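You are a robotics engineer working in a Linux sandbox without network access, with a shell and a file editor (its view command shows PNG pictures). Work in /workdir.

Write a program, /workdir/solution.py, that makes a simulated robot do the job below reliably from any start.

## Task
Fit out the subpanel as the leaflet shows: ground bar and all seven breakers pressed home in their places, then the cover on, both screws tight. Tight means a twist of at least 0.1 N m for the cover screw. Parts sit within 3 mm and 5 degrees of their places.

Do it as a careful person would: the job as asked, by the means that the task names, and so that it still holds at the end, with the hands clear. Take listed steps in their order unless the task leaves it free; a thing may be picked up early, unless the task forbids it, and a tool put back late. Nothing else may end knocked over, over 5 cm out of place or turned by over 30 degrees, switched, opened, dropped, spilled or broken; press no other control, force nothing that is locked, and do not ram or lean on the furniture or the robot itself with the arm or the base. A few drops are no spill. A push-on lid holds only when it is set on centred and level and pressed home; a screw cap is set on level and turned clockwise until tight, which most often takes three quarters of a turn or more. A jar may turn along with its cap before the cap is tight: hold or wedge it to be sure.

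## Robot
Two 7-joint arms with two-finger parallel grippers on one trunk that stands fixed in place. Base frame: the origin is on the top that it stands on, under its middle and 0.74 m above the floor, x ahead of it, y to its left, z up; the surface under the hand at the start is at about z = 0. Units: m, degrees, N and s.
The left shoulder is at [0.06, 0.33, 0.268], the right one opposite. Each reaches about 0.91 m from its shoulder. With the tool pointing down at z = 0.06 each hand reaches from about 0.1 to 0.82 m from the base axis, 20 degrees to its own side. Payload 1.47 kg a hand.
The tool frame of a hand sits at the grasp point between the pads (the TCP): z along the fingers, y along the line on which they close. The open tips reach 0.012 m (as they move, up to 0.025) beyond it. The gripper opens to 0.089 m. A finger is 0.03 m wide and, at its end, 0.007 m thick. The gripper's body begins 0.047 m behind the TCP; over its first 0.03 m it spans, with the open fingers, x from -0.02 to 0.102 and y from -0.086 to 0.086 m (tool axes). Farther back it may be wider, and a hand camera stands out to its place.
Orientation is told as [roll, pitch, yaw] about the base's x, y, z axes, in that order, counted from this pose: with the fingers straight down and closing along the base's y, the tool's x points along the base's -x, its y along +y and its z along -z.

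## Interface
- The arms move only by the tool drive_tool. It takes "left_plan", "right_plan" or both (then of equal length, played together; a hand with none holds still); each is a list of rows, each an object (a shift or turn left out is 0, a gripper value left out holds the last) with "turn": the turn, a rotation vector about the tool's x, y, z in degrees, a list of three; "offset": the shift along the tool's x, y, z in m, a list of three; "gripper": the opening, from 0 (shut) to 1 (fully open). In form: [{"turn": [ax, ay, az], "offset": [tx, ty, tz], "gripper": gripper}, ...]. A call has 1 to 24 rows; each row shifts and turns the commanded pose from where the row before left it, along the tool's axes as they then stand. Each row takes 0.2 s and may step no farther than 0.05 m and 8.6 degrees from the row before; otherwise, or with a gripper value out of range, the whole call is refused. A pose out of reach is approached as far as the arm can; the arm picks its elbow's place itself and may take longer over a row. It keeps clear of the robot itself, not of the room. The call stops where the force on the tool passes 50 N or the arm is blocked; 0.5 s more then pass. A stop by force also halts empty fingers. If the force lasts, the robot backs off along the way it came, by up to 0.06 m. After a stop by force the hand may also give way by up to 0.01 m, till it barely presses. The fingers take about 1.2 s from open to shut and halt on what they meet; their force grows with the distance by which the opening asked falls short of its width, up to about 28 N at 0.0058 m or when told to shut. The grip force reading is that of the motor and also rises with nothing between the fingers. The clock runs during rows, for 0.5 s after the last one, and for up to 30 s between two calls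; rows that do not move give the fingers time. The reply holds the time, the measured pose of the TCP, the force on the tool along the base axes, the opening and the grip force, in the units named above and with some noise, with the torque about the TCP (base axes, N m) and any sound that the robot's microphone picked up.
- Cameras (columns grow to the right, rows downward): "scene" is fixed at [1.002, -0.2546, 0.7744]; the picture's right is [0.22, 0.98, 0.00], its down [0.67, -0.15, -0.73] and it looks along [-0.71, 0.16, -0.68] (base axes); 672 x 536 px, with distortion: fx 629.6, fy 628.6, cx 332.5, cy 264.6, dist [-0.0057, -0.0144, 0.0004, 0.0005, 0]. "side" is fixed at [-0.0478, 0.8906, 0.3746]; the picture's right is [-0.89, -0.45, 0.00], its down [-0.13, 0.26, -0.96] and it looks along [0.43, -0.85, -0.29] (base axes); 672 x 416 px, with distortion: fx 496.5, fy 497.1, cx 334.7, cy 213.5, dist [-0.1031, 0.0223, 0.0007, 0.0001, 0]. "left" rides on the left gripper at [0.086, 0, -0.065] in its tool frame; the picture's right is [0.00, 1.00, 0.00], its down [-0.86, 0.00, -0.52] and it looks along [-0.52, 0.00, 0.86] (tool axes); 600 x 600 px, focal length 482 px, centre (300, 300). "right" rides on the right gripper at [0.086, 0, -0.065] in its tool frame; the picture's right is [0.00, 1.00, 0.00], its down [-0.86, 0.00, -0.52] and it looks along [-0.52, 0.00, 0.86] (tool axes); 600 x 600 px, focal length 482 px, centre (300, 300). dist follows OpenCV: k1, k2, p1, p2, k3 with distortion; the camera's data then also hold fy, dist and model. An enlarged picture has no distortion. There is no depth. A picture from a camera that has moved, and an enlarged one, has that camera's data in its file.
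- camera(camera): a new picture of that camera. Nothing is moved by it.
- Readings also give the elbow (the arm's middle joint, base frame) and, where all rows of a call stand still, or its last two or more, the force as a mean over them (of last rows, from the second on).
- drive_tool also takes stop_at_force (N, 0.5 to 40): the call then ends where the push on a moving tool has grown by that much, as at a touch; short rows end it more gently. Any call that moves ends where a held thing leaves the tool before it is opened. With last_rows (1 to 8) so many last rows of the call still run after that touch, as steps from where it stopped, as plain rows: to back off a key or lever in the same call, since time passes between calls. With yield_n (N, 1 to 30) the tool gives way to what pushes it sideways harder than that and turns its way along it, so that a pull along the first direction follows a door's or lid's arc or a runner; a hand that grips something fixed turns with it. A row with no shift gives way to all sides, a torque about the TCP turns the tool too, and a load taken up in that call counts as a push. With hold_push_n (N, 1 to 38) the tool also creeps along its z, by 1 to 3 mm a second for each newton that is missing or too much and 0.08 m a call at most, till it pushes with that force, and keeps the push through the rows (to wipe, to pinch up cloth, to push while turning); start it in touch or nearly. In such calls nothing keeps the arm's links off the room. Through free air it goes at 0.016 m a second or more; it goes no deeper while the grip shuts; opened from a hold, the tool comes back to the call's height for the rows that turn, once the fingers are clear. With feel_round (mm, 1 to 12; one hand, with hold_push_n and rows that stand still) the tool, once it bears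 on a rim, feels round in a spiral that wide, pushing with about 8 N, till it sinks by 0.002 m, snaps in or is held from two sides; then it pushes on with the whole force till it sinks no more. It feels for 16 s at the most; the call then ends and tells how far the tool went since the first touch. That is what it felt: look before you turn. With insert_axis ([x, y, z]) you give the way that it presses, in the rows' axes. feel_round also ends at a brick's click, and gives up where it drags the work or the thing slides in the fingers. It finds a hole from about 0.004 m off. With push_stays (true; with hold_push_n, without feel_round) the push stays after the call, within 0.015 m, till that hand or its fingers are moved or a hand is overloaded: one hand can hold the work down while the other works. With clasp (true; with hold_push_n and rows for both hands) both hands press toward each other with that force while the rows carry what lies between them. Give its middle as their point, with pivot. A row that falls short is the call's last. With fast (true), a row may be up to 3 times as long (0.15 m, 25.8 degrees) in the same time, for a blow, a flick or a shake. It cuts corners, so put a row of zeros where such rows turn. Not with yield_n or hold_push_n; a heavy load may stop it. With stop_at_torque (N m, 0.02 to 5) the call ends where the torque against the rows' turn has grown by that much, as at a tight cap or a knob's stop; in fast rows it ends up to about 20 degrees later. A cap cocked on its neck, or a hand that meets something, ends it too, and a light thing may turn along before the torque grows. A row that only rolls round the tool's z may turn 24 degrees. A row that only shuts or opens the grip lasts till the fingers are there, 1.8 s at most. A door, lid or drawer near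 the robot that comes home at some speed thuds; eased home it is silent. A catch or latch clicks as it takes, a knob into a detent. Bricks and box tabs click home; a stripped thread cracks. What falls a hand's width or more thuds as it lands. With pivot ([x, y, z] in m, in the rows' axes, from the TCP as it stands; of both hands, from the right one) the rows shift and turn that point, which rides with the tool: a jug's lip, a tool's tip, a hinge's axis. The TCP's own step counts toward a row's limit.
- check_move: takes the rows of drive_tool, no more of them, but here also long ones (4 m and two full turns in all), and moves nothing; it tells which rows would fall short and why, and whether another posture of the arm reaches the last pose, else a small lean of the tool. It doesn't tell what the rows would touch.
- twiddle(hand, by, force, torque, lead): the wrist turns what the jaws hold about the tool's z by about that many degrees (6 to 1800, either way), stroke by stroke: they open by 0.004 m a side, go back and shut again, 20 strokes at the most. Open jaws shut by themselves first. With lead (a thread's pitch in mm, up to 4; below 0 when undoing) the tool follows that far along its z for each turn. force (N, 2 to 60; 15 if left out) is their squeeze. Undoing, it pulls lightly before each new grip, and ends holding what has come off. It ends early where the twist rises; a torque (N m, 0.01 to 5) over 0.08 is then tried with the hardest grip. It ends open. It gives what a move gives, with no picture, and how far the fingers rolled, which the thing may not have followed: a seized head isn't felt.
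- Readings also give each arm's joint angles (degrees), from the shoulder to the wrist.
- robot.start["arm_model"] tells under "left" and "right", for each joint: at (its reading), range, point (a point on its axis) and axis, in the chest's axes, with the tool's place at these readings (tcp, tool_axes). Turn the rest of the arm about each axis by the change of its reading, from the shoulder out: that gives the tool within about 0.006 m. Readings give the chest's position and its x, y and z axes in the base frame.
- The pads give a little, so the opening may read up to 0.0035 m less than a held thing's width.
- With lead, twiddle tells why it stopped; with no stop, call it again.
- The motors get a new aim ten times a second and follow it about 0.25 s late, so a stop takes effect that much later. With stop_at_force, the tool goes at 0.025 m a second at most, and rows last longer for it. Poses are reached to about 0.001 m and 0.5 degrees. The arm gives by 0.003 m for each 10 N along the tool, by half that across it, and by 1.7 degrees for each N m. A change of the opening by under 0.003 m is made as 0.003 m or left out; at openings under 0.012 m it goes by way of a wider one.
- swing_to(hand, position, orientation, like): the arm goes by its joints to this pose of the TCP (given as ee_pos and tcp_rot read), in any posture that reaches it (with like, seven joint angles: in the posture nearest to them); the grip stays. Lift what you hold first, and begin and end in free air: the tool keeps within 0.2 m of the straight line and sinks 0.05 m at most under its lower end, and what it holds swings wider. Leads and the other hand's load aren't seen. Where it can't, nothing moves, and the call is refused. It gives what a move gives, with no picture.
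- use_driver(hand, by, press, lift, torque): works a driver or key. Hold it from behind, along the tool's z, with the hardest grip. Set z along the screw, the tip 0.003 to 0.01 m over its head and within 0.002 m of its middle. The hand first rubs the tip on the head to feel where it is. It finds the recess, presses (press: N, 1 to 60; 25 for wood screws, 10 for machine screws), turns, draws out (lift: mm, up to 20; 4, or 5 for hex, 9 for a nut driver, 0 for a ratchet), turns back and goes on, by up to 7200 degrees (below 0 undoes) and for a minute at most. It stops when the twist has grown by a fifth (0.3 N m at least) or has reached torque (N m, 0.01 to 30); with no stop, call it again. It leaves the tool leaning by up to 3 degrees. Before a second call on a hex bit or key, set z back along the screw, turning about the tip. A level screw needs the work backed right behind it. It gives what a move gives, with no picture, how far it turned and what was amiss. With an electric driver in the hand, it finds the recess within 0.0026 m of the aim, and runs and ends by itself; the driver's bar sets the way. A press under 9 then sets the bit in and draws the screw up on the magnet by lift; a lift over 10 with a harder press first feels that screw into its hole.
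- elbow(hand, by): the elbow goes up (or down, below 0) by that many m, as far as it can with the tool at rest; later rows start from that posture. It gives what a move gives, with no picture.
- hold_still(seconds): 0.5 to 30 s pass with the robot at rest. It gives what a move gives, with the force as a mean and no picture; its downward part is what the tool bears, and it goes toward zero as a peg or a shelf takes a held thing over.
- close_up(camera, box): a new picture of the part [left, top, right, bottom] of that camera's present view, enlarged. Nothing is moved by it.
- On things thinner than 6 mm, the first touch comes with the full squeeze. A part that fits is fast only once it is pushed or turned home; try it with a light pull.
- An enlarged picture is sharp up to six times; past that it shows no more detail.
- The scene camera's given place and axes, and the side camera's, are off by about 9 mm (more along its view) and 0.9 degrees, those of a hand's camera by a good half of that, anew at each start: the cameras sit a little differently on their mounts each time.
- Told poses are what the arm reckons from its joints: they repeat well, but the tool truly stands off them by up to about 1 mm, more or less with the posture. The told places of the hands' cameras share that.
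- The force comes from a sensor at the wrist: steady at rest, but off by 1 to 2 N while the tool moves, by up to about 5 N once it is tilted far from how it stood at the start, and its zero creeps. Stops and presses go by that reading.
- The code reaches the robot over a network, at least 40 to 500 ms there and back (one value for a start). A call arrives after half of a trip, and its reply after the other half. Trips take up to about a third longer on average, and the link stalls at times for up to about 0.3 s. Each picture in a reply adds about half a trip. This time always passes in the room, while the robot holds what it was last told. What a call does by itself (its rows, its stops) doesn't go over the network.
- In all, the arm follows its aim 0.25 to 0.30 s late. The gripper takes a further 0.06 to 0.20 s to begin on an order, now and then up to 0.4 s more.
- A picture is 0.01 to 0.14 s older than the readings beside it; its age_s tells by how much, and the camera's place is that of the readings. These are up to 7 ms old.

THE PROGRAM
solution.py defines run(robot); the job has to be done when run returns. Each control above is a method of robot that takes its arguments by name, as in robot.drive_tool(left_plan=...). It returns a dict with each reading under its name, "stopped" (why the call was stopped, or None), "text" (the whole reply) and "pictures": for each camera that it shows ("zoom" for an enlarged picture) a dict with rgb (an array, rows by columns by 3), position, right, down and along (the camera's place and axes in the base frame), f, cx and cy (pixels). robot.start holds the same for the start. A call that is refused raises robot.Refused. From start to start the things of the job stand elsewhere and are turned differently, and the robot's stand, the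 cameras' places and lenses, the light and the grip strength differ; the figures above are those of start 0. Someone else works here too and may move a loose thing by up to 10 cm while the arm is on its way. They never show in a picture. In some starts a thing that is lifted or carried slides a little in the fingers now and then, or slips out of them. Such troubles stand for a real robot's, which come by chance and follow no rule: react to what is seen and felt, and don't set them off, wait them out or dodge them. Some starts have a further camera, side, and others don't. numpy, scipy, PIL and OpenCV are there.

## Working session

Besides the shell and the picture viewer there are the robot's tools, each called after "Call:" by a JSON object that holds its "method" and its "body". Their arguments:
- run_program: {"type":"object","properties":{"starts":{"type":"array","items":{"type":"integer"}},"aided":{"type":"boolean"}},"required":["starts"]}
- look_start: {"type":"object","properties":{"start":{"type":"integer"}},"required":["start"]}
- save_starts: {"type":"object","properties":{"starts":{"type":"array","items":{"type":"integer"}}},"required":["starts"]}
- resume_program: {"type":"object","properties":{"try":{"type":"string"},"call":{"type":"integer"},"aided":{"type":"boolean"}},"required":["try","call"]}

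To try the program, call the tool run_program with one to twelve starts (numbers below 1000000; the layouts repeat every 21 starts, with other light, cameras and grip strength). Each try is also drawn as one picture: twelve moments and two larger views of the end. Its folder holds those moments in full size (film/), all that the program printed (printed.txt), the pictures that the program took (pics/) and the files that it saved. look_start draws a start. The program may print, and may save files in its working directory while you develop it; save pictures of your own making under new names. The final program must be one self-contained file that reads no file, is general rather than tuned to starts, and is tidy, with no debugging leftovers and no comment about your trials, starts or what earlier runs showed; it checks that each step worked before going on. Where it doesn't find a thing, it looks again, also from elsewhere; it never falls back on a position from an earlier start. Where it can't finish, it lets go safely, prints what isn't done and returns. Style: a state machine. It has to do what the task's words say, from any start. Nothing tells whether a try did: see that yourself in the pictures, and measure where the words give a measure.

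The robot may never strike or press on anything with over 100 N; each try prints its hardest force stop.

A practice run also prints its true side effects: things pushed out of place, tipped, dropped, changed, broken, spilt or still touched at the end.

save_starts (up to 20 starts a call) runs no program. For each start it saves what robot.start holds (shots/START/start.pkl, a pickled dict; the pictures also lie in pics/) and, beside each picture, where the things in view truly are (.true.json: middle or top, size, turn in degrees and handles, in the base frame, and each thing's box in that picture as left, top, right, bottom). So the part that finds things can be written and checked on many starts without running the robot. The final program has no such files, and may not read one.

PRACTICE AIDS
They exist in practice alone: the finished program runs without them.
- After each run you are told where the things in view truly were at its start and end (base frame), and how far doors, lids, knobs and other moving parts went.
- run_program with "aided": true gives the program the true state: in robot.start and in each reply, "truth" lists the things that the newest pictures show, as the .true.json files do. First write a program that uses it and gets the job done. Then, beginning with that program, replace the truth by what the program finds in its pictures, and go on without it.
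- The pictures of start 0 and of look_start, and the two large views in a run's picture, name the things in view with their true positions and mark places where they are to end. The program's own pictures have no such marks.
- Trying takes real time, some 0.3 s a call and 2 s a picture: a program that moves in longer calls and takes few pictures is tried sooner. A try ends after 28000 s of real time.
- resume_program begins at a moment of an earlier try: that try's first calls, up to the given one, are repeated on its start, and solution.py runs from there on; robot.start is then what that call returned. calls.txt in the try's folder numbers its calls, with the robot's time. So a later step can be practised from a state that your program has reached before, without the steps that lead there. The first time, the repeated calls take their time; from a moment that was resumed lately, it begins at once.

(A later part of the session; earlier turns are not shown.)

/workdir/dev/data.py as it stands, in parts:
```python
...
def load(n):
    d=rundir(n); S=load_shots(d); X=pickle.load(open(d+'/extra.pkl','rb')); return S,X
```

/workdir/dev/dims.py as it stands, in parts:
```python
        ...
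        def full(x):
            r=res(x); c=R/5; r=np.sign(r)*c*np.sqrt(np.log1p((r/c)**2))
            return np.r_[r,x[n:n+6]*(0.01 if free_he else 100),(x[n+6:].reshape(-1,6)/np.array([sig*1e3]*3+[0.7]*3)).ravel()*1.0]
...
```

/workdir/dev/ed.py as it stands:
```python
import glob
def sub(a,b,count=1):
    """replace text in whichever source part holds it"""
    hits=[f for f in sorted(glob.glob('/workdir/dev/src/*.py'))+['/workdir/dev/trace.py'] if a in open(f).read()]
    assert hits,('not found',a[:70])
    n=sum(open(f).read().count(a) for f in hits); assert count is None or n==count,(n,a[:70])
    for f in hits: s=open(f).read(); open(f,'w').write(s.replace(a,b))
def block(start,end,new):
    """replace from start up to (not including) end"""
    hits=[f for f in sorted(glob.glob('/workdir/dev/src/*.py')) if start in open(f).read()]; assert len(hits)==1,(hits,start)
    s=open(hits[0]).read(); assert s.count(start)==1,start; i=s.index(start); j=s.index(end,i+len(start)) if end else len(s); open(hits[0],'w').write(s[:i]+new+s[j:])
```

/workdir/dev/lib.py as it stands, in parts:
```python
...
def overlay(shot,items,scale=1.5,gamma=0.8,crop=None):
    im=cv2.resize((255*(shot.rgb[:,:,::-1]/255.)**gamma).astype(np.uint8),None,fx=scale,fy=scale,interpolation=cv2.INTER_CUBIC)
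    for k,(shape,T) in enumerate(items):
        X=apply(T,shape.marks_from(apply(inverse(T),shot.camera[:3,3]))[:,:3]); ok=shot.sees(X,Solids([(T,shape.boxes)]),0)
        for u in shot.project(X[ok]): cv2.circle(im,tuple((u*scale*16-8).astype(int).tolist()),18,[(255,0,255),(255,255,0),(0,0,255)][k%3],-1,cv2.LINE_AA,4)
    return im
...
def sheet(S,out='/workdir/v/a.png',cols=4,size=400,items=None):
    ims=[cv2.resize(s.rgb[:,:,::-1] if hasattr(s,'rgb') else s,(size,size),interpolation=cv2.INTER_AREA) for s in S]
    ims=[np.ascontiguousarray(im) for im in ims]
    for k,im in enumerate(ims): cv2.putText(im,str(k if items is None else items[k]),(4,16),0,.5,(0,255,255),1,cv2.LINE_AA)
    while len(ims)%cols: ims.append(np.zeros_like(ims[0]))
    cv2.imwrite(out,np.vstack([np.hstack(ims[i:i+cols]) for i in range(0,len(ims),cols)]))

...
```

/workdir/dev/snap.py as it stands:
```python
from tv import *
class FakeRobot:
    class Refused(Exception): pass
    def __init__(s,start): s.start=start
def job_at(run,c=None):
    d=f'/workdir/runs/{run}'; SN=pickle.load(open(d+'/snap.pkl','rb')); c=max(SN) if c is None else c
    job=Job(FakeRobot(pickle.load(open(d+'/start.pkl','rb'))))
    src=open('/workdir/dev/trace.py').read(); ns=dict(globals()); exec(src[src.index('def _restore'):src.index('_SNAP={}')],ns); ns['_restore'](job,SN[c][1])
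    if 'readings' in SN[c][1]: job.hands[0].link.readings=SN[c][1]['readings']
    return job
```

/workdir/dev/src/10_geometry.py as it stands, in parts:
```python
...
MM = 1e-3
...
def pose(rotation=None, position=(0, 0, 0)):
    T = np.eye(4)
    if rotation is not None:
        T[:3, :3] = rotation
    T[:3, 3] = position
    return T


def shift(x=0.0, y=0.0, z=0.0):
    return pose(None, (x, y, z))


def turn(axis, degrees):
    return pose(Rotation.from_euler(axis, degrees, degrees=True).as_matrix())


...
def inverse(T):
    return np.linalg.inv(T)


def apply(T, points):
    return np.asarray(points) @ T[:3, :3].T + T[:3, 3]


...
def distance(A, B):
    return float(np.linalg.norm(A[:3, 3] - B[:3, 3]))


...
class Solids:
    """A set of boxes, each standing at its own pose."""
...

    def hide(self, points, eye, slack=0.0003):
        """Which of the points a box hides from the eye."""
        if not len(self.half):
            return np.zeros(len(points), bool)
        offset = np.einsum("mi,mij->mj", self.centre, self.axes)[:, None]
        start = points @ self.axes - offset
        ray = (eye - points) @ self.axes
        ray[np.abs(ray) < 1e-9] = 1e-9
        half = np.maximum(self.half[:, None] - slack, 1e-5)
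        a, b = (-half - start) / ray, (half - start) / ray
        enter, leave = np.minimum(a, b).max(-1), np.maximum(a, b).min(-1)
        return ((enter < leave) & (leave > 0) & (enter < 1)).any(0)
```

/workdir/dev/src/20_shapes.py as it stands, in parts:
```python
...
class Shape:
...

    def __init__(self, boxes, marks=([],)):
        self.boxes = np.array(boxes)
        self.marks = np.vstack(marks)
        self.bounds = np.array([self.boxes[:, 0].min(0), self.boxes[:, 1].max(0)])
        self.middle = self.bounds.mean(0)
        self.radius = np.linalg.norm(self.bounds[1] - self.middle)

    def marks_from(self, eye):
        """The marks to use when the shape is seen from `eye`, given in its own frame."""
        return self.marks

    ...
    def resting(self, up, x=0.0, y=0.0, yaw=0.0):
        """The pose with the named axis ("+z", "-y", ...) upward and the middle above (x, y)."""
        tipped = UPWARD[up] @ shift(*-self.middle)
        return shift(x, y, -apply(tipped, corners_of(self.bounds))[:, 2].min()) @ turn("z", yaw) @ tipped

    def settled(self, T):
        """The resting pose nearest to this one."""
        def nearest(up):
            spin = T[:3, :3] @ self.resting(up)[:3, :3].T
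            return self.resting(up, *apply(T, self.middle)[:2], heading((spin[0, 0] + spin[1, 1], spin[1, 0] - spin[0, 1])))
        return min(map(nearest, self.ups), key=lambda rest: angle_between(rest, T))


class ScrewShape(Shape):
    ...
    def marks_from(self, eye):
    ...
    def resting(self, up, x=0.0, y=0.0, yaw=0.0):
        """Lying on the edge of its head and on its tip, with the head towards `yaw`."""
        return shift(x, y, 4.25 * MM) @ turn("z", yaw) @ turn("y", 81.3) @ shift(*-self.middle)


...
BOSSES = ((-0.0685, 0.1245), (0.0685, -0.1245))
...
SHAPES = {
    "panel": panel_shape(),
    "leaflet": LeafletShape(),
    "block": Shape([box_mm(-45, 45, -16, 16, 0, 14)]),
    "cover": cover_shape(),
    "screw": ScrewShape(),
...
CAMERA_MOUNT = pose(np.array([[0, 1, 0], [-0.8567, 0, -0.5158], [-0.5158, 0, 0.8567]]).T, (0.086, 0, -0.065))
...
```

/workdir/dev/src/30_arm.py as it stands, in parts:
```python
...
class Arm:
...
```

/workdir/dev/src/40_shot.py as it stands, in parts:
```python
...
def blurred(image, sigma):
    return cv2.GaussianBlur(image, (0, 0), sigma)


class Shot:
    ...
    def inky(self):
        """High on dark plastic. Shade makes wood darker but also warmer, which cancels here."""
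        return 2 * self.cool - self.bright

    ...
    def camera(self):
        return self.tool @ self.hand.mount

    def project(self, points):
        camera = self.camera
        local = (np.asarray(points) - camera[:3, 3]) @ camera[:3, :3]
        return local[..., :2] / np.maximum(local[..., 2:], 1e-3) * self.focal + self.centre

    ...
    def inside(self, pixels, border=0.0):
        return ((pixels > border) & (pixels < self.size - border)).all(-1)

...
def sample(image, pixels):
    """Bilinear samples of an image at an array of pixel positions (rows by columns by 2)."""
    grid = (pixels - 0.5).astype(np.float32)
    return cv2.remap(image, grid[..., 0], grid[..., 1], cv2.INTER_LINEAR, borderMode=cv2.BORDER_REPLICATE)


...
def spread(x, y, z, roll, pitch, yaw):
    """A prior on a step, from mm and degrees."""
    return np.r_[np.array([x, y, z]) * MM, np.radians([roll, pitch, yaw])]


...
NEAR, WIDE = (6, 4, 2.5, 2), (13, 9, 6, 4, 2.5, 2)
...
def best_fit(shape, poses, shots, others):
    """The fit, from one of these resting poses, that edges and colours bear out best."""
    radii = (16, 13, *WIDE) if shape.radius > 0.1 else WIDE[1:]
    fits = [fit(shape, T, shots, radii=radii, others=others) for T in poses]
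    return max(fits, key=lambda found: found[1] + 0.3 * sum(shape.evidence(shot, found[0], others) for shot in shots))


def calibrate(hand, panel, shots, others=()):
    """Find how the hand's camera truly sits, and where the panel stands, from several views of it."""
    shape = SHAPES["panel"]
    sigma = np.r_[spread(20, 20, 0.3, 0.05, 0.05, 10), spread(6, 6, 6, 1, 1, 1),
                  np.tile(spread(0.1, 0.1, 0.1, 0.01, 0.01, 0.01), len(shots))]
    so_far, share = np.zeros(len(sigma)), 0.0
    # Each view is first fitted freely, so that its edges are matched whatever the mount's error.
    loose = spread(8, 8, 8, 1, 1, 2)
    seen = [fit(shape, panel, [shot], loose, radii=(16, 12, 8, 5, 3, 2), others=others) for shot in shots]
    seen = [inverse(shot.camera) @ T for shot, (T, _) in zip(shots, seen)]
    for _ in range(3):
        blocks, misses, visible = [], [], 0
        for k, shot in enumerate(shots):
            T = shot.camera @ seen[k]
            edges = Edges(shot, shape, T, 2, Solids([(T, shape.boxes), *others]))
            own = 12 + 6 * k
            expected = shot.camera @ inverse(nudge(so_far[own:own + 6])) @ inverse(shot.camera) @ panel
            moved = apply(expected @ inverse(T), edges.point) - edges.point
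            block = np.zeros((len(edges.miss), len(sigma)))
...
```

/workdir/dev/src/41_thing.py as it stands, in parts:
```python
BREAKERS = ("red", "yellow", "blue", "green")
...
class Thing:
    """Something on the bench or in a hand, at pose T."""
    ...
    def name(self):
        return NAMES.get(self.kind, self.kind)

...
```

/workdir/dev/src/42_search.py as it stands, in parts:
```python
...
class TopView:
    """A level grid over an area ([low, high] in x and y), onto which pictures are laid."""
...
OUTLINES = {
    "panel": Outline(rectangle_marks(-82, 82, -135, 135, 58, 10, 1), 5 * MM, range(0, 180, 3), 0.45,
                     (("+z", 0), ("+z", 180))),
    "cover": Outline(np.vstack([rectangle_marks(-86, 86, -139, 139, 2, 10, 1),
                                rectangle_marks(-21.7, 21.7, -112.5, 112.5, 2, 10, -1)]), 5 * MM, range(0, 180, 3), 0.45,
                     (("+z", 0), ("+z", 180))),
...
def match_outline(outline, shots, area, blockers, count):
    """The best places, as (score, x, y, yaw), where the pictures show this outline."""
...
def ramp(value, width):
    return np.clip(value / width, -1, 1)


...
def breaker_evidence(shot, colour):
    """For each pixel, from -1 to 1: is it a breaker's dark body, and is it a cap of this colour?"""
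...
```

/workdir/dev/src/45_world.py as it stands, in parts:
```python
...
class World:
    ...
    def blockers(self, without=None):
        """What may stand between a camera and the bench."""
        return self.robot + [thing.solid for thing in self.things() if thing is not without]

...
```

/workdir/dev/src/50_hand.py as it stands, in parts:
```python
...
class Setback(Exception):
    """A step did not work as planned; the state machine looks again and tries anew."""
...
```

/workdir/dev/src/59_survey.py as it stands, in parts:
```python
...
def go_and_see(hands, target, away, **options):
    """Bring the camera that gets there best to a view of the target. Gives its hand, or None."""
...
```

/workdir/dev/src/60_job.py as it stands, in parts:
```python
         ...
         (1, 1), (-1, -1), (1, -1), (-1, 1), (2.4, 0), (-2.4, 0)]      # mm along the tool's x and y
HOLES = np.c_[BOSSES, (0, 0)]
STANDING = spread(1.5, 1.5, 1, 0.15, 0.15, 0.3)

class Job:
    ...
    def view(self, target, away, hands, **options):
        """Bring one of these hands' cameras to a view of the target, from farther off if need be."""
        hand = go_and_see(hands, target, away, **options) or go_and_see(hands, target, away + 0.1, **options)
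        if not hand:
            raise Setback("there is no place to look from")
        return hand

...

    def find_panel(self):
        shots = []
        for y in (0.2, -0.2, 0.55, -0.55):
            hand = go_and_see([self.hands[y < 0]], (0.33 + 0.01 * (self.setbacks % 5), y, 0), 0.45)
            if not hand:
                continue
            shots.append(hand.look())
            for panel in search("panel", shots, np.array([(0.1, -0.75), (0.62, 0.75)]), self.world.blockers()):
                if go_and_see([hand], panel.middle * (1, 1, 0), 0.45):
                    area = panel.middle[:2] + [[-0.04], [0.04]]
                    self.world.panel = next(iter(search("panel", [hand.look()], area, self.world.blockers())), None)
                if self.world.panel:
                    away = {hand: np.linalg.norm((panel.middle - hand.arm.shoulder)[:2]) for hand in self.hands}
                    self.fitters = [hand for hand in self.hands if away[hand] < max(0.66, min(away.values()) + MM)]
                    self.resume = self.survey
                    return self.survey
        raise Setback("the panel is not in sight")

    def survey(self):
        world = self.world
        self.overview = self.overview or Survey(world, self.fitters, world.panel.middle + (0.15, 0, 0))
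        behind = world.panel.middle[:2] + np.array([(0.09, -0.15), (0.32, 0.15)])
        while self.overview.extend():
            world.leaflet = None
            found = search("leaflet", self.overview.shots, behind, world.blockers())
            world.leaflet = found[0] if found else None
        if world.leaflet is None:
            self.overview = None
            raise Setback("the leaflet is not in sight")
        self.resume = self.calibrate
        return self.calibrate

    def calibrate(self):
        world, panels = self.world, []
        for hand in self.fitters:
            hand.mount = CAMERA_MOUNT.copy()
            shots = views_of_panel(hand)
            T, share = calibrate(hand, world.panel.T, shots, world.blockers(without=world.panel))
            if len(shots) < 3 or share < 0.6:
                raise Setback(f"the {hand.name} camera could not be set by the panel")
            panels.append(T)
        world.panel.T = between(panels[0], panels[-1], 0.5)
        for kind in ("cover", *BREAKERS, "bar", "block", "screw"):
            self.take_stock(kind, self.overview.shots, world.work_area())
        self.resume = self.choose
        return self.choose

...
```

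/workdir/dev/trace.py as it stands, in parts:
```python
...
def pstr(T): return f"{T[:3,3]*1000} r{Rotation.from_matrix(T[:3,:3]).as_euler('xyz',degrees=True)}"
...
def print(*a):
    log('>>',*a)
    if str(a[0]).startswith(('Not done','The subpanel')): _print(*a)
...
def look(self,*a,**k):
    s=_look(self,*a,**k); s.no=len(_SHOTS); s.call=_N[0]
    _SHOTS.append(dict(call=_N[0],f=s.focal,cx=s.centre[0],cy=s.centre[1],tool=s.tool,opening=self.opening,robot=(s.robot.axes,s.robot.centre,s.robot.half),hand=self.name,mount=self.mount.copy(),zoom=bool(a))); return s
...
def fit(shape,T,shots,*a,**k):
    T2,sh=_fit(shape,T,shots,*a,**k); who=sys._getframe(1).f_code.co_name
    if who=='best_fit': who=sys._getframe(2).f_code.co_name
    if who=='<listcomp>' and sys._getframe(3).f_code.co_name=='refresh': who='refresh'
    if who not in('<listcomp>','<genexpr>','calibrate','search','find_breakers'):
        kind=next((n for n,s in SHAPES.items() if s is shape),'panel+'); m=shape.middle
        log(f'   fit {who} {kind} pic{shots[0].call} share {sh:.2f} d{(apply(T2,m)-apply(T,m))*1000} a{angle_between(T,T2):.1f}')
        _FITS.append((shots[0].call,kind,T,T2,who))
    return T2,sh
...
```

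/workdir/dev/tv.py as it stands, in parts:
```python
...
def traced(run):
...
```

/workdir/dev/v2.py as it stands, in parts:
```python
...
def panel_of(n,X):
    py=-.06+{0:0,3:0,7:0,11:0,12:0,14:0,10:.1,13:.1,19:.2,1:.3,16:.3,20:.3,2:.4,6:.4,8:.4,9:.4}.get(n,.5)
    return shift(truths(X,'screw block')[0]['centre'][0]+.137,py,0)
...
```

View /workdir/v/a.png

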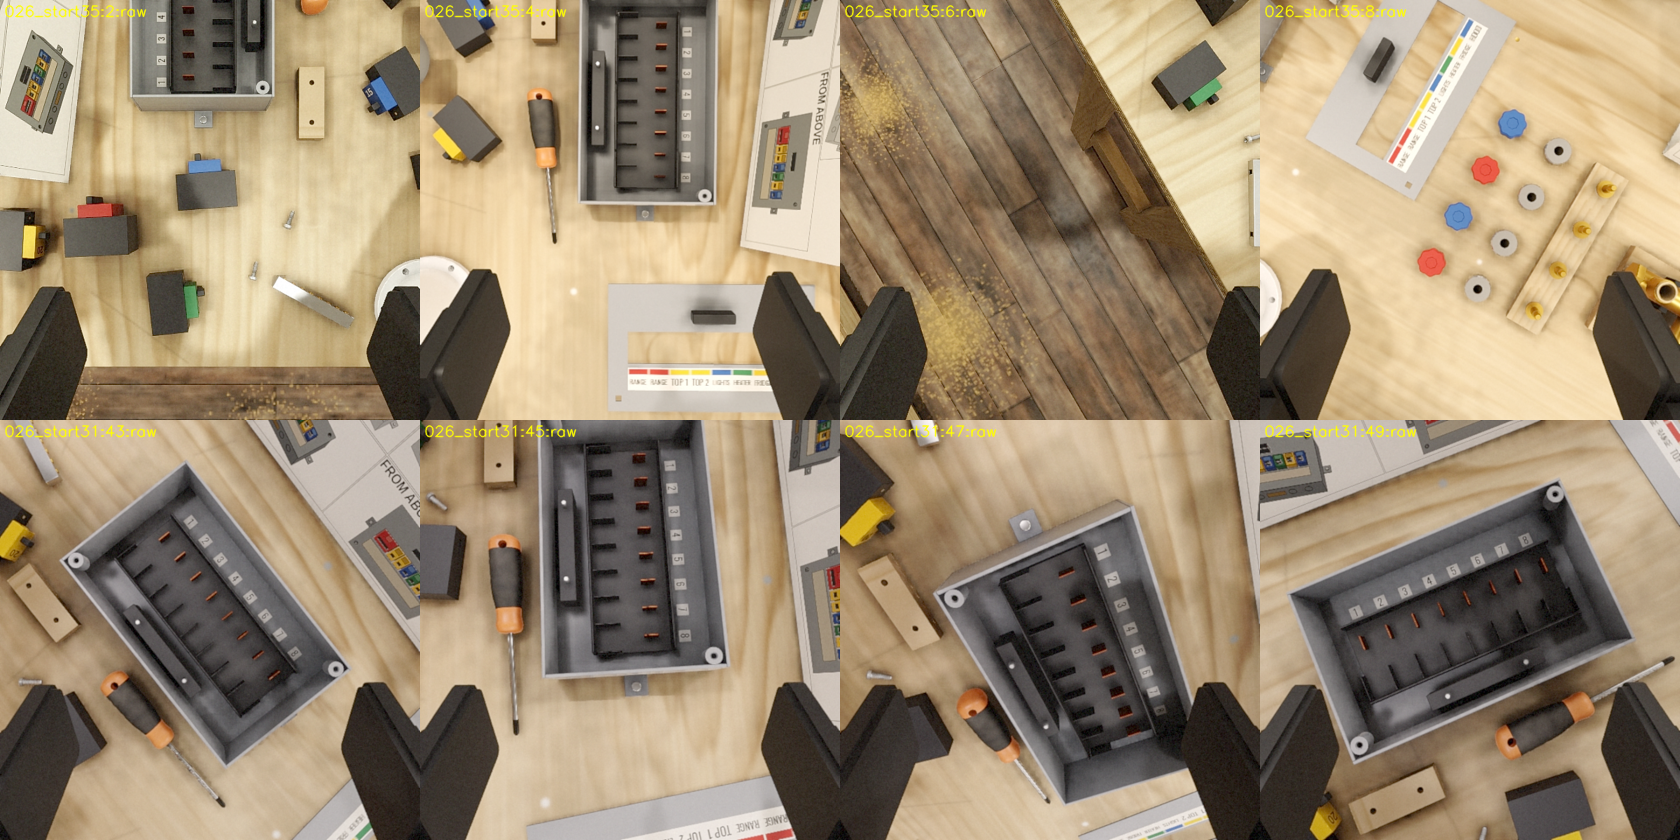

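```bash
cd /workdir/dev; cat v2.py | head -30; cat data.py | head -20; cat > s3.py <<'E'
from tv import *
get,S,F=traced('026_start35'); st=pickle.load(open('/workdir/runs/026_start35/start.pkl','rb'))
W=World([Arm(h,st).shoulder for h in('left','right')])
A=np.array([(0.1, -0.75), (0.62, 0.75)])
for cs in ([2],[4],[2,4],[2,4,6,8]):
    sh=[get(c)[0] for c in cs]
    m=match_outline(OUTLINES['panel']._replace(least=.2),sh,A,Solids(W.blockers()),3); print(cs,np.round(m,3).tolist())
    for _,x,y,yaw in m[:1]:
        T,s=best_fit(SHAPES['panel'],[SHAPES['panel'].resting('+z',x,y,yaw+k) for k in(0,180)],sh,W.blockers()); print('   ',pstr(T),s)
E
python s3.py
```

```text
from data import *
import time
def truths(X,name): return [t for t in X['truth'].values() if t['name']==name]
def panel_of(n,X):
    py=-.06+{0:0,3:0,7:0,11:0,12:0,14:0,10:.1,13:.1,19:.2,1:.3,16:.3,20:.3,2:.4,6:.4,8:.4,9:.4}.get(n,.5)
    return shift(truths(X,'screw block')[0]['centre'][0]+.137,py,0)
if __name__=='__main__':
  for n in range(21):
    S,X=load(n); P=panel_of(n,X); cal={s.hand.name for s,t in zip(S,X['tags']) if t[0]=='calib'}
    sv=[s for s,t in zip(S,X['tags']) if t[0]=='survey' and s.hand.name in cal]
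    W=World([Arm(h,X['start']).shoulder for h in('left','right')])
    area=np.array([[-.02,P[1,3]-.47],[.7,P[1,3]+.52]]); t0=time.process_time(); line=f'{n:2d}'
    for kind,name,cnt in[('panel',None,2),('leaflet','subpanel leaflet',2),('cover','steel cover',2),('bar','ground bar',2),('screw','cover screw',4)]:
        f=match_outline(kind,sv,area,Solids(W.blockers()),cnt)
        if kind=='panel': tr=[P[:2,3]]; W.panel=Thing('panel',P)
        elif kind=='leaflet':
            l=truths(X,name)[0]; T=shift(*l['centre'][:2])@turn('z',l['yaw']+90)@shift(x=-.0965); tr=[T[:2,3]]; W.leaflet=Thing('leaflet',T@turn('y',LEAFLET_LEAN))
        else: tr=[t['centre'][:2] for t in truths(X,name)]
        line+=f' |{kind[:3]} '+' '.join(f"{s:.2f}"+(lambda d: f'[{d:.0f}]' if d<40 else '')(min(np.hypot(x-a,y-b) for a,b in tr)*1000) for s,x,y,w in f)
    print(line,round(time.process_time()-t0,1),flush=True)
import sys; sys.path.insert(0,'/workdir/dev')
from lib import *
def rundir(n): return f'/workdir/runs/015_start{n}' if n<12 else f'/workdir/runs/016_start{n}'
def load(n):
    d=rundir(n); S=load_shots(d); X=pickle.load(open(d+'/extra.pkl','rb')); return S,X
[2] [[0.495, 0.33, 0.065, 3.0], [0.495, 0.39, 0.3, 87.0], [0.387, 0.19, 0.17, 0.0]]
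    [339.98  66.64   0.  ] rpy[-0.    0.    0.92] 0.30337078651685395
[4] [[0.724, 0.35, -0.06, 0.0], [0.594, 0.435, -0.36, 90.0], [0.462, 0.555, -0.12, 174.0]]
    [347.85 -59.11  -0.  ] rpy[-0.  -0.  -0.3] 0.55893536121673
[2, 4] [[0.939, 0.345, -0.06, 0.0], [0.594, 0.435, -0.36, 90.0], [0.495, 0.39, 0.3, 87.0]]
    [346.32 -59.65   0.  ] rpy[-0.    0.    0.37] 0.3767441860465116
[2, 4, 6, 8] [[0.939, 0.345, -0.06, 0.0], [0.562, 0.39, -0.35, 0.0], [0.454, 0.365, 0.54, 90.0]]
    [346.32 -59.65   0.  ] rpy[-0.    0.    0.37] 0.3767441860465116
```

```bash
cd /workdir/dev; cat > e2.py <<'E'
from ed import *
sub('''def calibrate(hand, panel, shots, others=()):''','''def panel_as_seen(T, shot, others):
    """The panel's pose and share in the picture of a camera whose place may still be a little off."""
    starts = [shift(x * MM, y * MM) @ T for x in (0, -5, 5, -10, 10) for y in (0, -5, 5, -10, 10)]
    fits = [fit(SHAPES["panel"], start, [shot], spread(8, 8, 8, 1, 1, 2), radii=(8, 5, 3, 2), others=others) for start in starts]
    return max(fits, key=lambda found: found[1])


def calibrate(hand, panel, shots, others=()):''')
sub('''    loose = spread(8, 8, 8, 1, 1, 2)
    seen = [fit(shape, panel, [shot], loose, radii=(16, 12, 8, 5, 3, 2), others=others) for shot in shots]
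    seen = [inverse(shot.camera) @ T for shot, (T, _) in zip(shots, seen)]
''','''    seen = [inverse(shot.camera) @ panel_as_seen(panel, shot, others)[0] for shot in shots]
''')
block('    def find_panel(self):','    def survey(self):','''    def find_panel(self):
        world, shots, shape = self.world, [], SHAPES["panel"]
        blockers = Solids(world.blockers())
        for y in (0.2, -0.15, 0.0, 0.45, -0.45):
            hand = go_and_see([self.hands[y < 0]], (0.33 + 0.01 * (self.setbacks % 5), y, 0), 0.45)
            shots += [hand.look()] if hand else []
            for _, *middle, _ in match_outline(OUTLINES["panel"], shots, WHOLE_BENCH, blockers, 2) if hand else ():
                away = {hand: np.linalg.norm(middle - hand.arm.shoulder[:2]) for hand in self.hands}
                self.fitters = [hand for hand in self.hands if away[hand] < max(0.66, min(away.values()) + MM)]
                shot = self.view((*middle, 0), 0.42, self.fitters).look()
                for _, x, y, yaw in match_outline(OUTLINES["panel"], [shot], middle + np.array([[-0.06], [0.06]]), blockers, 1):
                    T, share = max((panel_as_seen(shape.resting("+z", x, y, yaw + way), shot, world.blockers())
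                                    for way in (0, 180)), key=lambda found: found[1])
                    if share > 0.65:
                        world.panel, self.resume = Thing("panel", shape.settled(T)), self.survey
                        return self.survey
        raise Setback("the panel is not in sight")

''')
sub('''range(0, 180, 3), 0.45,
                     (("+z", 0), ("+z", 180))),
    "cover"''','''range(0, 180, 3), 0.6),
    "cover"''')
sub('''HOLES = np.c_[BOSSES, (0, 0)]''','''HOLES = np.c_[BOSSES, (0, 0)]
WHOLE_BENCH = np.array([(0.1, -0.75), (0.62, 0.75)])''')
sub("if who not in('<listcomp>',","if who not in('panel_as_seen','<listcomp>',")
E
python e2.py; cat > s4.py <<'E'
from tv import *
from data import load
from v2 import panel_of
import time
def test(tag,shots,P,W):
    h=shots[0].hand
    for s in shots: s.hand=h
    h.mount=CAMERA_MOUNT.copy(); t0=time.time()
    f=[panel_as_seen(shift(.005,-.004)@P,s,W.blockers())[1] for s in shots]; g=panel_as_seen(P@turn('z',180),shots[0],W.blockers())[1]
    m=match_outline(OUTLINES['panel']._replace(least=0),shots[:1],WHOLE_BENCH,Solids(W.blockers()),2)
    T,sh=calibrate(h,shift(.005,-.004)@P,shots,W.blockers())
    print(tag,h.name[0],np.round(f,2),'flip',round(g,2),'outl',round(m[0][0],2),round(m[1][0],2),((T-P)[:3,3]*1000).round(1),round(sh,2),(inverse(CAMERA_MOUNT)@h.mount)[:3,3]*1000,flush=True)
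get,S,F=traced('026_start31'); st=pickle.load(open('/workdir/runs/026_start31/start.pkl','rb')); W=World([Arm(h,st).shoulder for h in('left','right')])
test(31,[get(c)[0] for c in (43,45,47,49,51)],shift(.345,.04),W)
for n in range(0,21,2):
    S,X=load(n); W=World([Arm(h,X['start']).shoulder for h in('left','right')])
    for h in('left','right'):
        sh=[s for s,t in zip(S,X['tags']) if t[0]=='calib' and s.hand.name==h]
        if sh: test(n,sh,panel_of(n,X),W)
E
python s4.py
```

```text
31 r [0.99 0.99 0.96 0.99 0.91] flip 0.78 outl 0.99 0.35 [ 0.7 -1.   0.5] 0.97 [0.75 5.29 0.62]
0 l [0.99 0.98 0.97 1.   0.93] flip 0.8 outl 0.97 0.38 [ 0.1  0.3 -0. ] 0.97 [2.8  0.3  2.54]
0 r [0.99 0.99 0.96 0.99 0.93] flip 0.78 outl 0.97 0.34 [-0.5  0.3  0. ] 0.97 [ 3.31  1.95 -1.29]
2 l [0.99 1.   0.98 0.99 0.97] flip 0.83 outl 0.98 0.34 [ 0.1 -0.2 -0.5] 0.98 [ 1.07 -5.27  1.31]
4 l [0.99 0.99 0.99 0.99 0.96] flip 0.76 outl 0.97 0.36 [-0.3  0.2 -0.2] 0.99 [ 0.68  5.99 -3.74]
6 l [0.99 1.   1.   0.99 0.95] flip 0.84 outl 0.98 0.36 [ 0.3 -0.  -0.5] 0.99 [-3.12 -4.6  -0.2 ]
8 l [0.97 0.97 0.99 0.97 0.95] flip 0.81 outl 0.99 0.39 [-0.7  0.3  0.6] 0.97 [-0.63 -5.13 -0.63]
10 l [0.99 1.   0.94 0.99 0.97] flip 0.8 outl 0.98 0.35 [-0.2  0.3 -0.1] 0.98 [-1.61 -0.57 -4.48]
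10 r [0.99 0.98 0.96 0.99 0.9 ] flip 0.77 outl 0.99 0.35 [-0.  -0.2 -0.2] 0.97 [-1.83  4.86 -0.06]
12 l [0.99 0.97 0.95 1.   0.96] flip 0.79 outl 0.98 0.34 [ 0.2 -0.1 -0.2] 0.98 [-6.29 -4.78 -2.77]
12 r [0.99 0.99 0.99 0.99 0.94] flip 0.77 outl 0.98 0.31 [ 0.4 -0.1 -0.2] 0.98 [ 2.98 -1.99 -1.31]
14 l [0.99 0.95 0.99 0.99 0.97] flip 0.8 outl 0.99 0.35 [-0.7 -0.1 -0.3] 0.99 [2.34 5.33 1.55]
14 r [0.99 0.99 0.97 0.99 0.93] flip 0.78 outl 0.98 0.37 [ 0.2 -0.2 -0.2] 0.98 [-4.88 -3.23  1.67]
16 l [0.98 1.   0.93 0.98 0.91] flip 0.79 outl 0.91 0.34 [-0.2  0.5  0.2] 0.96 [4.39 0.98 2.14]
16 r [1.   0.99 0.97 1.   0.94] flip 0.78 outl 0.93 0.38 [ 0.7  0.8 -0. ] 0.98 [ 6.33 -3.77  2.69]
18 l [0.99 0.97 1.   0.99 0.96] flip 0.77 outl 0.85 0.34 [ 0.   0.1 -0.4] 0.99 [-1.65  4.94  4.8 ]
20 l [1.   1.   0.98 1.   0.96] flip 0.83 outl 0.89 0.33 [-0.1 -0.1  0. ] 0.98 [-2.66  4.47 -2.19]
20 r [1.   0.99 1.   0.98 0.94] flip 0.78 outl 0.9 0.36 [ 1.  -0.4  0.2] 0.98 [-0.7   3.39 -0.29]
```

```bash
cd /workdir/dev; cat > e3.py <<'E'
from ed import *
sub("if share > 0.65:\n                        world.panel","if share > 0.75:\n                        world.panel")
sub("len(shots) < 3 or share < 0.6","len(shots) < 3 or share < 0.8")
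sub('''    def hide(self, points, eye, slack=0.0003):''','''    def first_hit(self, eye, rays):
        """How many lengths of each ray lie between the eye and the first box (infinite if there is none)."""
        nearest = np.full(rays.shape[:-1], np.inf)
        for axes, centre, half in zip(self.axes, self.centre, self.half):
            start, ray = (eye - centre) @ axes, rays @ axes + 1e-12
            a, b = (-half - start) / ray, (half - start) / ray
            enter, leave = np.minimum(a, b).max(-1), np.maximum(a, b).min(-1)
            nearest = np.where((enter < leave) & (leave > 0), np.minimum(enter, nearest), nearest)
        return nearest

    def hide(self, points, eye, slack=0.0003):''')
E
python e3.py
cat > src/43_hunt.py <<'E'
# ------------------------------------------------------------------------------------------------
# Finding a thing that may lie in any way, from several sides
# ------------------------------------------------------------------------------------------------

def box_skin(box, spacing, tone, weight=1.0):
    """Rows of [point, normal times area, tone] spread over the faces of a box."""
    size = box[1] - box[0]
    counts = np.ceil(size / (spacing * MM)).astype(int)
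    rows = []
    for axis, side in itertools.product(range(3), (0, 1)):
        shares = [[side] if k == axis else (np.arange(count) + 0.5) / count for k, count in enumerate(counts)]
        points = box[0] + np.array(list(itertools.product(*shares))) * size
        facing = np.eye(3)[axis] * (2 * side - 1) * weight * size.prod() / size[axis] / len(points)
        rows.append(np.c_[points, np.tile(np.r_[facing, tone], (len(points), 1))])
    return np.vstack(rows)


def rod_skin(radius, low, high, rings):
    """The same for an upright cylinder (mm)."""
    rows = []
    for angle, ring in itertools.product(np.arange(8) * np.pi / 4, np.arange(rings) + 0.5):
        outward = np.array((np.cos(angle + ring), np.sin(angle + ring), 0))
        area = np.pi * radius / 4 * (high - low) / rings
        rows.append(np.r_[radius * outward + (0, 0, low + ring / rings * (high - low)), area * MM * outward, 0])
        rows += [np.r_[0.8 * radius * outward + (0, 0, z), 0, 0, way * np.pi * radius ** 2 / 8 * MM, 0]
                 for z, way in ((low, -1), (high, 1)) if ring < 1]
    return np.array(rows) * MM


def skin_of(kind):
    """Points on a thing's surface. Tone 0 is that of its most telling colour."""
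    boxes = SHAPES[kind].boxes
    if kind in BREAKERS:
        return np.vstack([box_skin(boxes[0], 15, 1, 0.35), box_skin(boxes[1], 8, 0), box_skin(boxes[2], 10, 1)])
    if kind == "screw":
        return np.vstack([rod_skin(2.7, 0, 20, 8), rod_skin(5.4, 20, 23.8, 2)])
    if kind == "bar":
        return box_skin(boxes[0], 6, 0)
    return np.vstack([box_skin(box, 30, 0) for box in boxes[:-1]] + [box_skin(boxes[-1], 10, 1, 3)])


def tones_of(kind, shot):
    """For each pixel and tone, from -1 to 1: does the picture show it?"""
    if kind in BREAKERS:
        return breaker_evidence(shot, kind)[..., ::-1]
    cool = np.percentile(shot.cool[::4, ::4], 15)
    dark = ramp(shot.inky - np.percentile(shot.inky[::4, ::4], 25) - 1.2, 0.35)
    return np.dstack([np.minimum(ramp(shot.cool - cool - 0.2, 0.12), -dark), dark])


def directions(count):
    """Unit vectors spread evenly over the sphere."""
    z, angle = np.linspace(-1, 1, count + 2)[1:-1], np.arange(count) * np.pi * (3 - 5 ** 0.5)
    return np.c_[np.sqrt(1 - z ** 2) * np.cos(angle), np.sqrt(1 - z ** 2) * np.sin(angle), z]


SIGHTS = directions(400)


@functools.cache
def probes_of(kind):
    """A thing's skin and edge marks, and the weight that each has when seen from each of the SIGHTS."""
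    shape, skin = SHAPES[kind], skin_of(kind)
    own = Solids([(np.eye(4), shape.boxes)])
    areas = np.maximum(SIGHTS @ skin[:, 3:6].T, 0) * [~own.hide(skin[:, :3], sight) for sight in SIGHTS]
    used = areas.any(0)
    marks = shape.marks[np.linspace(0, len(shape.marks) - 1, min(len(shape.marks), 150)).astype(int)].reshape(-1, 9)
    shown = np.array([~own.hide(marks[:, :3], sight) for sight in SIGHTS])
    return skin[used], areas[:, used] / areas.sum(1).mean(), marks, shown / max(shown.sum(1).mean(), 1)


class Witness:
    """A picture, made ready to rate many poses of one kind of thing at once."""

    def __init__(self, kind, shot, place, known):
        self.kind, self.shot, self.camera = kind, shot, shot.camera
        self.per_mm = shot.focal * MM / np.linalg.norm(place - self.camera[:3, 3])
        rays = shot.rays(np.dstack(np.meshgrid(*((np.arange(150) + 0.5) * size / 150 for size in shot.size))))
        depth = np.minimum(known.first_hit(self.camera[:3, 3], rays), shot.robot.first_hit(self.camera[:3, 3], rays))
        self.depth = cv2.resize(np.float32(np.minimum(depth, 9)), tuple(shot.size.tolist()), interpolation=cv2.INTER_NEAREST)
        self.tones = np.ascontiguousarray(tones_of(kind, shot))
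        level = blurred(shot.level, max(0.3 * self.per_mm, 0.5))
        across, down = np.gradient(level, axis=1), np.gradient(level, axis=0)
        strength = (across ** 2 + down ** 2).sum(-1, keepdims=True) + 3 * (0.025 / max(self.per_mm / 2, 1)) ** 2
        self.edges = np.dstack([(across ** 2 - down ** 2).sum(-1), 2 * (across * down).sum(-1)]) / strength
        self.focus(1.0)

    def focus(self, blur):
        """Blur the picture's measures by this many mm."""
        self.soft_tones = blurred(self.tones, 0.5 * blur * self.per_mm)
        self.soft_edges = blurred(self.edges, 0.5 * blur * self.per_mm) * np.sqrt(max(blur, 1))

    def lookup(self, image, local):
        """The image at points given in the camera's frame; zero where something known hides them."""
        pixels = local[..., :2] / np.maximum(local[..., 2:], 0.01) * self.shot.focal + self.shot.centre
        seen = self.shot.inside(pixels) & (sample(self.depth, pixels) > local[..., 2] - 4 * MM)
        return sample(image, pixels) * seen[..., None]

    def rate(self, poses):
        """How well the colours and the edges bear out each pose."""
        skin, areas, marks, shown = probes_of(self.kind)
        T = np.float32(inverse(self.camera) @ poses)
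        turned, middle = T[:, :3, :3].transpose(0, 2, 1), np.float32(SHAPES[self.kind].middle)
        sight = (-(turned @ T[:, :3, 3:])[..., 0] - middle) @ SIGHTS.T
        sight = sight.argmax(1)
        tones = self.lookup(self.soft_tones, np.float32(skin[:, :3]) @ turned + T[:, None, :3, 3])
        colours = (np.where(skin[:, 6] == 0, tones[..., 0], tones[..., 1]) * areas[sight]).sum(1)
        if not len(marks):
            return np.c_[colours, colours]
        local, along = np.float32(marks[:, :3]) @ turned + T[:, None, :3, 3], np.float32(marks[:, 3:6]) @ turned
        u, v = np.moveaxis(along[..., :2] * local[..., 2:] - local[..., :2] * along[..., 2:], -1, 0)
        edges = self.lookup(self.soft_edges, local)
        aligned = (edges[..., 0] * (v * v - u * u) - edges[..., 1] * 2 * u * v) / (u * u + v * v + 1e-4)
        return np.c_[colours, (aligned * shown[sight]).sum(1)]


class Hunt:
    """A random search for the pose, above what is known to stand in an area, that several pictures bear out best."""

    def __init__(self, kind, shots, area, known):
        self.kind, self.shape, self.dice = kind, SHAPES[kind], np.random.default_rng(0)
        self.skin, self.area = probes_of(kind)[0], area
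        self.witnesses = [Witness(kind, shot, np.r_[area.mean(0), 0.03], known) for shot in shots]
        self.ground = TopView(area + [[-self.shape.radius], [self.shape.radius]], 0.2, 1.5 * MM)
        above = self.ground.points(*np.meshgrid(*map(np.arange, self.ground.size)))
        heights = 0.2 - known.first_hit(above, np.broadcast_to((0, 0, -1.0), above.shape))
        self.heights = np.float32(np.clip(heights, 0, 1) * (heights < 0.2))

    def above_ground(self, points):
        cells = (points[..., :2] - self.ground.origin[:2]) / self.ground.cell + 0.5
        return points[..., 2] - sample(self.heights, cells)

    def rate(self, poses):
        above = self.above_ground(self.skin[:, :3] @ poses[:, :3, :3].transpose(0, 2, 1) + poses[:, None, :3, 3])
        sunk = np.clip(-above / (4 * MM) - 0.5, 0, 1).mean(1)
        return np.mean([witness.rate(poses).sum(1) for witness in self.witnesses], axis=0) - 3 * sunk

    def anyhow(self, count):
        """Poses, turned at random, that have a point of the telling colour where most pictures show that."""
        places = self.dice.uniform(np.r_[self.area[0], 0], np.r_[self.area[1], 0.12], (400, 1000, 3))
        votes = sum(witness.lookup(witness.tones, apply(inverse(witness.camera), places))[..., 0] for witness in self.witnesses)
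        chance = np.exp(2 * votes.ravel()) * (self.above_ground(places).ravel() > 0)
        places = places.reshape(-1, 3)[self.dice.choice(len(chance), count, p=chance / chance.sum())]
        poses = np.tile(np.eye(4), (count, 1, 1))
        poses[:, :3, :3] = Rotation.random(count, self.dice).as_matrix()
        poses[:, :3, 3] = places - np.einsum("nij,nj->ni", poses[:, :3, :3], self.telling_points(count))
        return poses

    def telling_points(self, count):
        return self.dice.choice(self.skin[self.skin[:, 6] == 0, :3], count)

    def climb(self, poses, free=np.ones(6)):
        """Let the poses take random steps uphill, with ever fewer poses and ever sharper pictures."""
        size = min(self.shape.radius / 0.05, 1.5)
        for count, blur, rounds in ((600, 8, 12), (250, 4, 25), (80, 2, 50), (25, 1, 80)):
            for witness in self.witnesses:
                witness.focus(blur * size)
            scores = np.concatenate([self.rate(poses[k:k + 2000]) for k in range(0, len(poses), 2000)])
            best = np.argsort(-scores)[:count]
            poses, scores, count = poses[best], scores[best], len(best)
            for _ in range(rounds):
                steps = self.dice.normal(size=(count, 6)) * free * blur * size * self.dice.uniform(0.1, 1, (count, 1)) ** 2 * MM
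                pivots = np.einsum("nij,nj->ni", poses[:, :3, :3], self.telling_points(count))
                spins = Rotation.from_rotvec(3 * steps[:, 3:] / self.shape.radius).as_matrix()
                tried = poses.copy()
                tried[:, :3, :3] = spins @ poses[:, :3, :3]
                tried[:, :3, 3] += 1.5 * steps[:, :3] + pivots - np.einsum("nij,nj->ni", spins, pivots)
                rated = self.rate(tried)
                better = rated > scores
                poses[better], scores[better] = tried[better], rated[better]
        return poses[np.argsort(-scores)], np.sort(scores)[::-1]


E
python - <<'E'
import re
s=open('/workdir/dev/src/20_shapes.py').read()
s=s.replace("def __init__(self, boxes, marks=([],)):","def __init__(self, boxes, marks=(np.zeros((0, 9)),)):"); open('/workdir/dev/src/20_shapes.py','w').write(s)
E
cat > h2.py <<'E'
from snap import *
import time
def cases():
    for r in (24,25,40,27):
        run=f'026_start{r}'; D=pickle.load(open(f'/workdir/runs/{run}/drops.pkl','rb')); get,S,F=traced(run)
        for i,d in enumerate(D): yield f'{r}.{i}',run,d,get
if __name__=='__main__':
  ims=[];labs=[]
  for tag,run,d,get in cases():
    if sys.argv[2:] and tag not in sys.argv[2:]: continue
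    job=job_at(run,d['snap']); W=job.world; mode=sys.argv[1]
    shots=[get(c)[0] for c in d[mode]]; k=d['kind']; t0=time.time()
    area=(d['truth'][:2]+np.array([[-.05],[.07]])) if mode=='near' else d['place'][:2]+np.array([[-.17],[.17]])
    H=Hunt(k,shots,area,Solids(W.blockers())); P,sc=H.climb(H.anyhow(20000)); sh=SHAPES[k]
    err=[np.linalg.norm(apply(T,sh.middle)-d['truth'])*1000 for T in P]
    T,share=fit(sh,P[0],shots,spread(3,3,3,5,5,5),radii=NEAR,others=W.blockers())
    print(tag,k,'score',sc[[0,3,10,24]].round(2),'err',np.round(err)[[0,1,2,3,10,24]],'parts',np.mean([w.rate(P[:1])[0] for w in H.witnesses],0),'fit',round(share,2),round(np.linalg.norm(apply(T,sh.middle)-d['truth'])*1000,1),f'{time.time()-t0:.0f}s',flush=True)
    s=shots[0]; im=overlay(s,[(sh,T)],2,.6); u=s.project(apply(T,sh.middle))*2; r=int(min(max(sh.radius*1.5*s.focal*2/distance(s.camera,T),60),590)); u=np.clip(u,r,1200-r).astype(int)
    ims.append(im[u[1]-r:u[1]+r,u[0]-r:u[0]+r]); labs.append(tag)
  sheet(ims,cols=4,size=380,items=labs)
E
python h2.py near
```

```text
24.0 bar score [1.35 1.28 1.07 0.96] err [ 1.  1.  2.  1.  3. 61.] parts [0.75 0.61] fit 0.88 0.8 6s
24.1 red score [1.19 1.16 1.06 0.9 ] err [1. 1. 1. 1. 2. 8.] parts [0.8  0.52] fit 0.84 0.6 6s
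24.2 yellow score [2.03 2.   1.96 1.74] err [1. 1. 1. 1. 0. 2.] parts [1.23 0.81] fit 0.93 1.0 5s
24.3 yellow score [1.14 1.06 0.91 0.63] err [ 1.  1.  2.  2.  4. 19.] parts [0.59 0.56] fit 0.84 1.0 5s
25.0 bar score [1.7  1.67 1.59 1.39] err [1. 1. 1. 1. 2. 5.] parts [0.98 0.72] fit 1.0 1.2 6s
25.1 red score [1.4  1.38 1.3  1.02] err [1. 1. 1. 1. 1. 9.] parts [0.79 0.61] fit 0.87 0.7 6s
25.2 yellow score [1.88 1.87 1.8  1.67] err [1. 1. 1. 1. 2. 3.] parts [1.16 0.72] fit 0.94 1.4 5s
25.3 yellow score [1.67 1.65 1.53 1.42] err [1. 1. 1. 1. 2. 4.] parts [1.   0.67] fit 0.91 1.1 5s
40.0 cover score [1.33 1.01 0.44 0.36] err [  4.   9.   6.   7.  21. 100.] parts [0.25 1.09] fit 0.73 0.9 8s
27.0 screw score [2.2  2.2  2.2  2.19] err [ 77.  71.  83.  82. 101.  91.] parts [1.1 1.1] fit 0.22 76.0 2s
27.1 screw score [2.06 2.05 2.04 2.01] err [71. 71. 72. 72. 72. 71.] parts [1.03 1.03] fit 0.22 70.4 2s
```

```bash
cd /workdir/dev; cat > e4.py <<'E'
from ed import *
block('@functools.cache\ndef probes_of','class Witness','''@functools.cache
def probes_of(kind):
    """A thing's skin, and for each of the SIGHTS the share of each of its points and the edge marks in view."""
    shape, skin = SHAPES[kind], skin_of(kind)
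    own, areas, marks = Solids([(np.eye(4), shape.boxes)]), [], []
    for sight in SIGHTS:
        areas.append(np.maximum(skin[:, 3:6] @ sight, 0) * ~own.hide(skin[:, :3], sight))
        shown = shape.marks_from(shape.middle + 0.3 * sight)
        shown = shown[~own.hide(shown[:, :3], sight), :6]
        marks.append(shown[np.linspace(0, len(shown) - 1, 90).astype(int)])
    areas = np.array(areas) / np.sum(areas, axis=1).mean()
    return np.float32(skin[areas.any(0)]), np.float32(areas[:, areas.any(0)]), np.float32(marks)


''')
block('        skin, areas, marks, shown = probes_of','class Hunt','''        skin, areas, marks = probes_of(self.kind)
        T = np.float32(inverse(self.camera) @ poses)
        turned, moved = T[:, :3, :3].transpose(0, 2, 1), T[:, None, :3, 3]
        sight = ((-(turned @ T[:, :3, 3:])[..., 0] - SHAPES[self.kind].middle) @ SIGHTS.T).argmax(1)
        tones = self.lookup(self.soft_tones, skin[:, :3] @ turned + moved)
        colours = np.where(skin[:, 6] == 0, tones[..., 0], tones[..., 1]) * areas[sight]
        points, along = marks[sight, :, :3] @ turned + moved, marks[sight, :, 3:] @ turned
        u, v = np.moveaxis(along[..., :2] * points[..., 2:] - points[..., :2] * along[..., 2:], -1, 0)
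        edges = self.lookup(self.soft_edges, points)
        aligned = (edges[..., 0] * (v * v - u * u) - edges[..., 1] * 2 * u * v) / (u * u + v * v + 1e-4)
        return np.c_[colours.sum(1), aligned.mean(1)]


''')
sub('''        self.tones = np.ascontiguousarray(tones_of(kind, shot))
''','''        self.tones = np.ascontiguousarray(tones_of(kind, shot))
        if kind in SURROUND:
            self.tones = self.tones - np.maximum(blurred(self.tones, SURROUND[kind] * self.per_mm), -0.5) - 0.5
''')
sub('''SIGHTS = directions(400)
''','''SIGHTS = directions(400)
SURROUND = {"screw": 5, "bar": 14}      # mm within which a small grey thing has to stand out
''')
E
python e4.py; python h2.py near; python h2.py far
```

```text
24.0 bar score [0.89 0.73 0.49 0.4 ] err [1. 2. 0. 3. 5. 6.] parts [0.12 0.78] fit 0.87 0.8 6s
24.1 red score [1.33 1.28 1.2  0.97] err [1. 1. 1. 1. 2. 6.] parts [0.81 0.65] fit 0.89 0.6 5s
24.2 yellow score [2.   1.99 1.94 1.7 ] err [1. 2. 0. 1. 1. 3.] parts [1.23 0.77] fit 0.93 1.0 4s
24.3 yellow score [1.26 1.24 0.97 0.64] err [1. 2. 2. 3. 7. 4.] parts [0.58 0.7 ] fit 0.83 1.0 4s
25.0 bar score [1.35 1.31 1.13 0.96] err [1. 1. 1. 1. 3. 5.] parts [0.54 0.81] fit 1.0 1.2 5s
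25.1 red score [1.51 1.41 1.38 1.11] err [1. 2. 1. 2. 1. 9.] parts [0.79 0.72] fit 0.86 0.7 5s
25.2 yellow score [1.91 1.86 1.72 1.6 ] err [1. 1. 2. 1. 2. 4.] parts [1.14 0.77] fit 0.94 1.4 4s
25.3 yellow score [1.77 1.76 1.73 1.55] err [1. 1. 1. 1. 1. 3.] parts [1.01 0.76] fit 0.88 1.1 4s
40.0 cover score [0.96 0.71 0.41 0.32] err [ 10.   9.  14.  10.  38. 213.] parts [0.55 0.41] fit 0.37 13.4 7s
27.0 screw score [0.7  0.7  0.62 0.52] err [ 1.  1.  1.  1.  1. 51.] parts [0.24 0.46] fit 0.63 1.5 4s
27.1 screw score [0.77 0.76 0.75 0.74] err [1. 1. 0. 1. 1. 1.] parts [0.32 0.45] fit 0.73 0.4 3s
24.0 bar score [1.06 0.99 0.78 0.61] err [1. 2. 1. 2. 3. 9.] parts [0.19 0.87] fit 0.88 0.6 8s
24.1 red score [0.87 0.83 0.8  0.78] err [265. 262. 272. 266. 314. 261.] parts [0.6  0.26] fit 0.32 264.4 8s
24.2 yellow score [1.99 1.98 1.91 1.65] err [1. 1. 2. 2. 1. 3.] parts [1.24 0.76] fit 0.9 1.8 6s
24.3 yellow score [0.84 0.78 0.7  0.54] err [289. 284. 246. 342. 313. 305.] parts [0.45 0.4 ] fit 0.41 288.5 6s
25.0 bar score [0.85 0.77 0.59 0.43] err [ 1.  1.  2.  2.  4. 16.] parts [0.28 0.58] fit 0.98 1.4 7s
25.1 red score [1.57 1.53 1.48 1.21] err [1. 1. 1. 1. 1. 5.] parts [0.82 0.75] fit 0.9 0.6 7s
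25.2 yellow score [1.84 1.83 1.8  1.68] err [1. 1. 1. 1. 1. 1.] parts [1.11 0.73] fit 0.96 1.2 6s
25.3 yellow score [1.69 1.68 1.66 1.52] err [1. 1. 1. 1. 2. 1.] parts [0.96 0.73] fit 0.91 0.5 6s
40.0 cover score [0.95 0.53 0.44 0.33] err [ 1.  7. 28. 26. 27. 58.] parts [0.19 0.76] fit 0.59 0.7 10s
27.0 screw score [0.69 0.68 0.67 0.27] err [1. 1. 1. 1. 1. 1.] parts [0.24 0.45] fit 0.73 1.8 6s
27.1 screw score [0.67 0.65 0.29 0.18] err [127. 127. 127. 127. 287. 275.] parts [0.21 0.47] fit 0.79 126.6 5s
```

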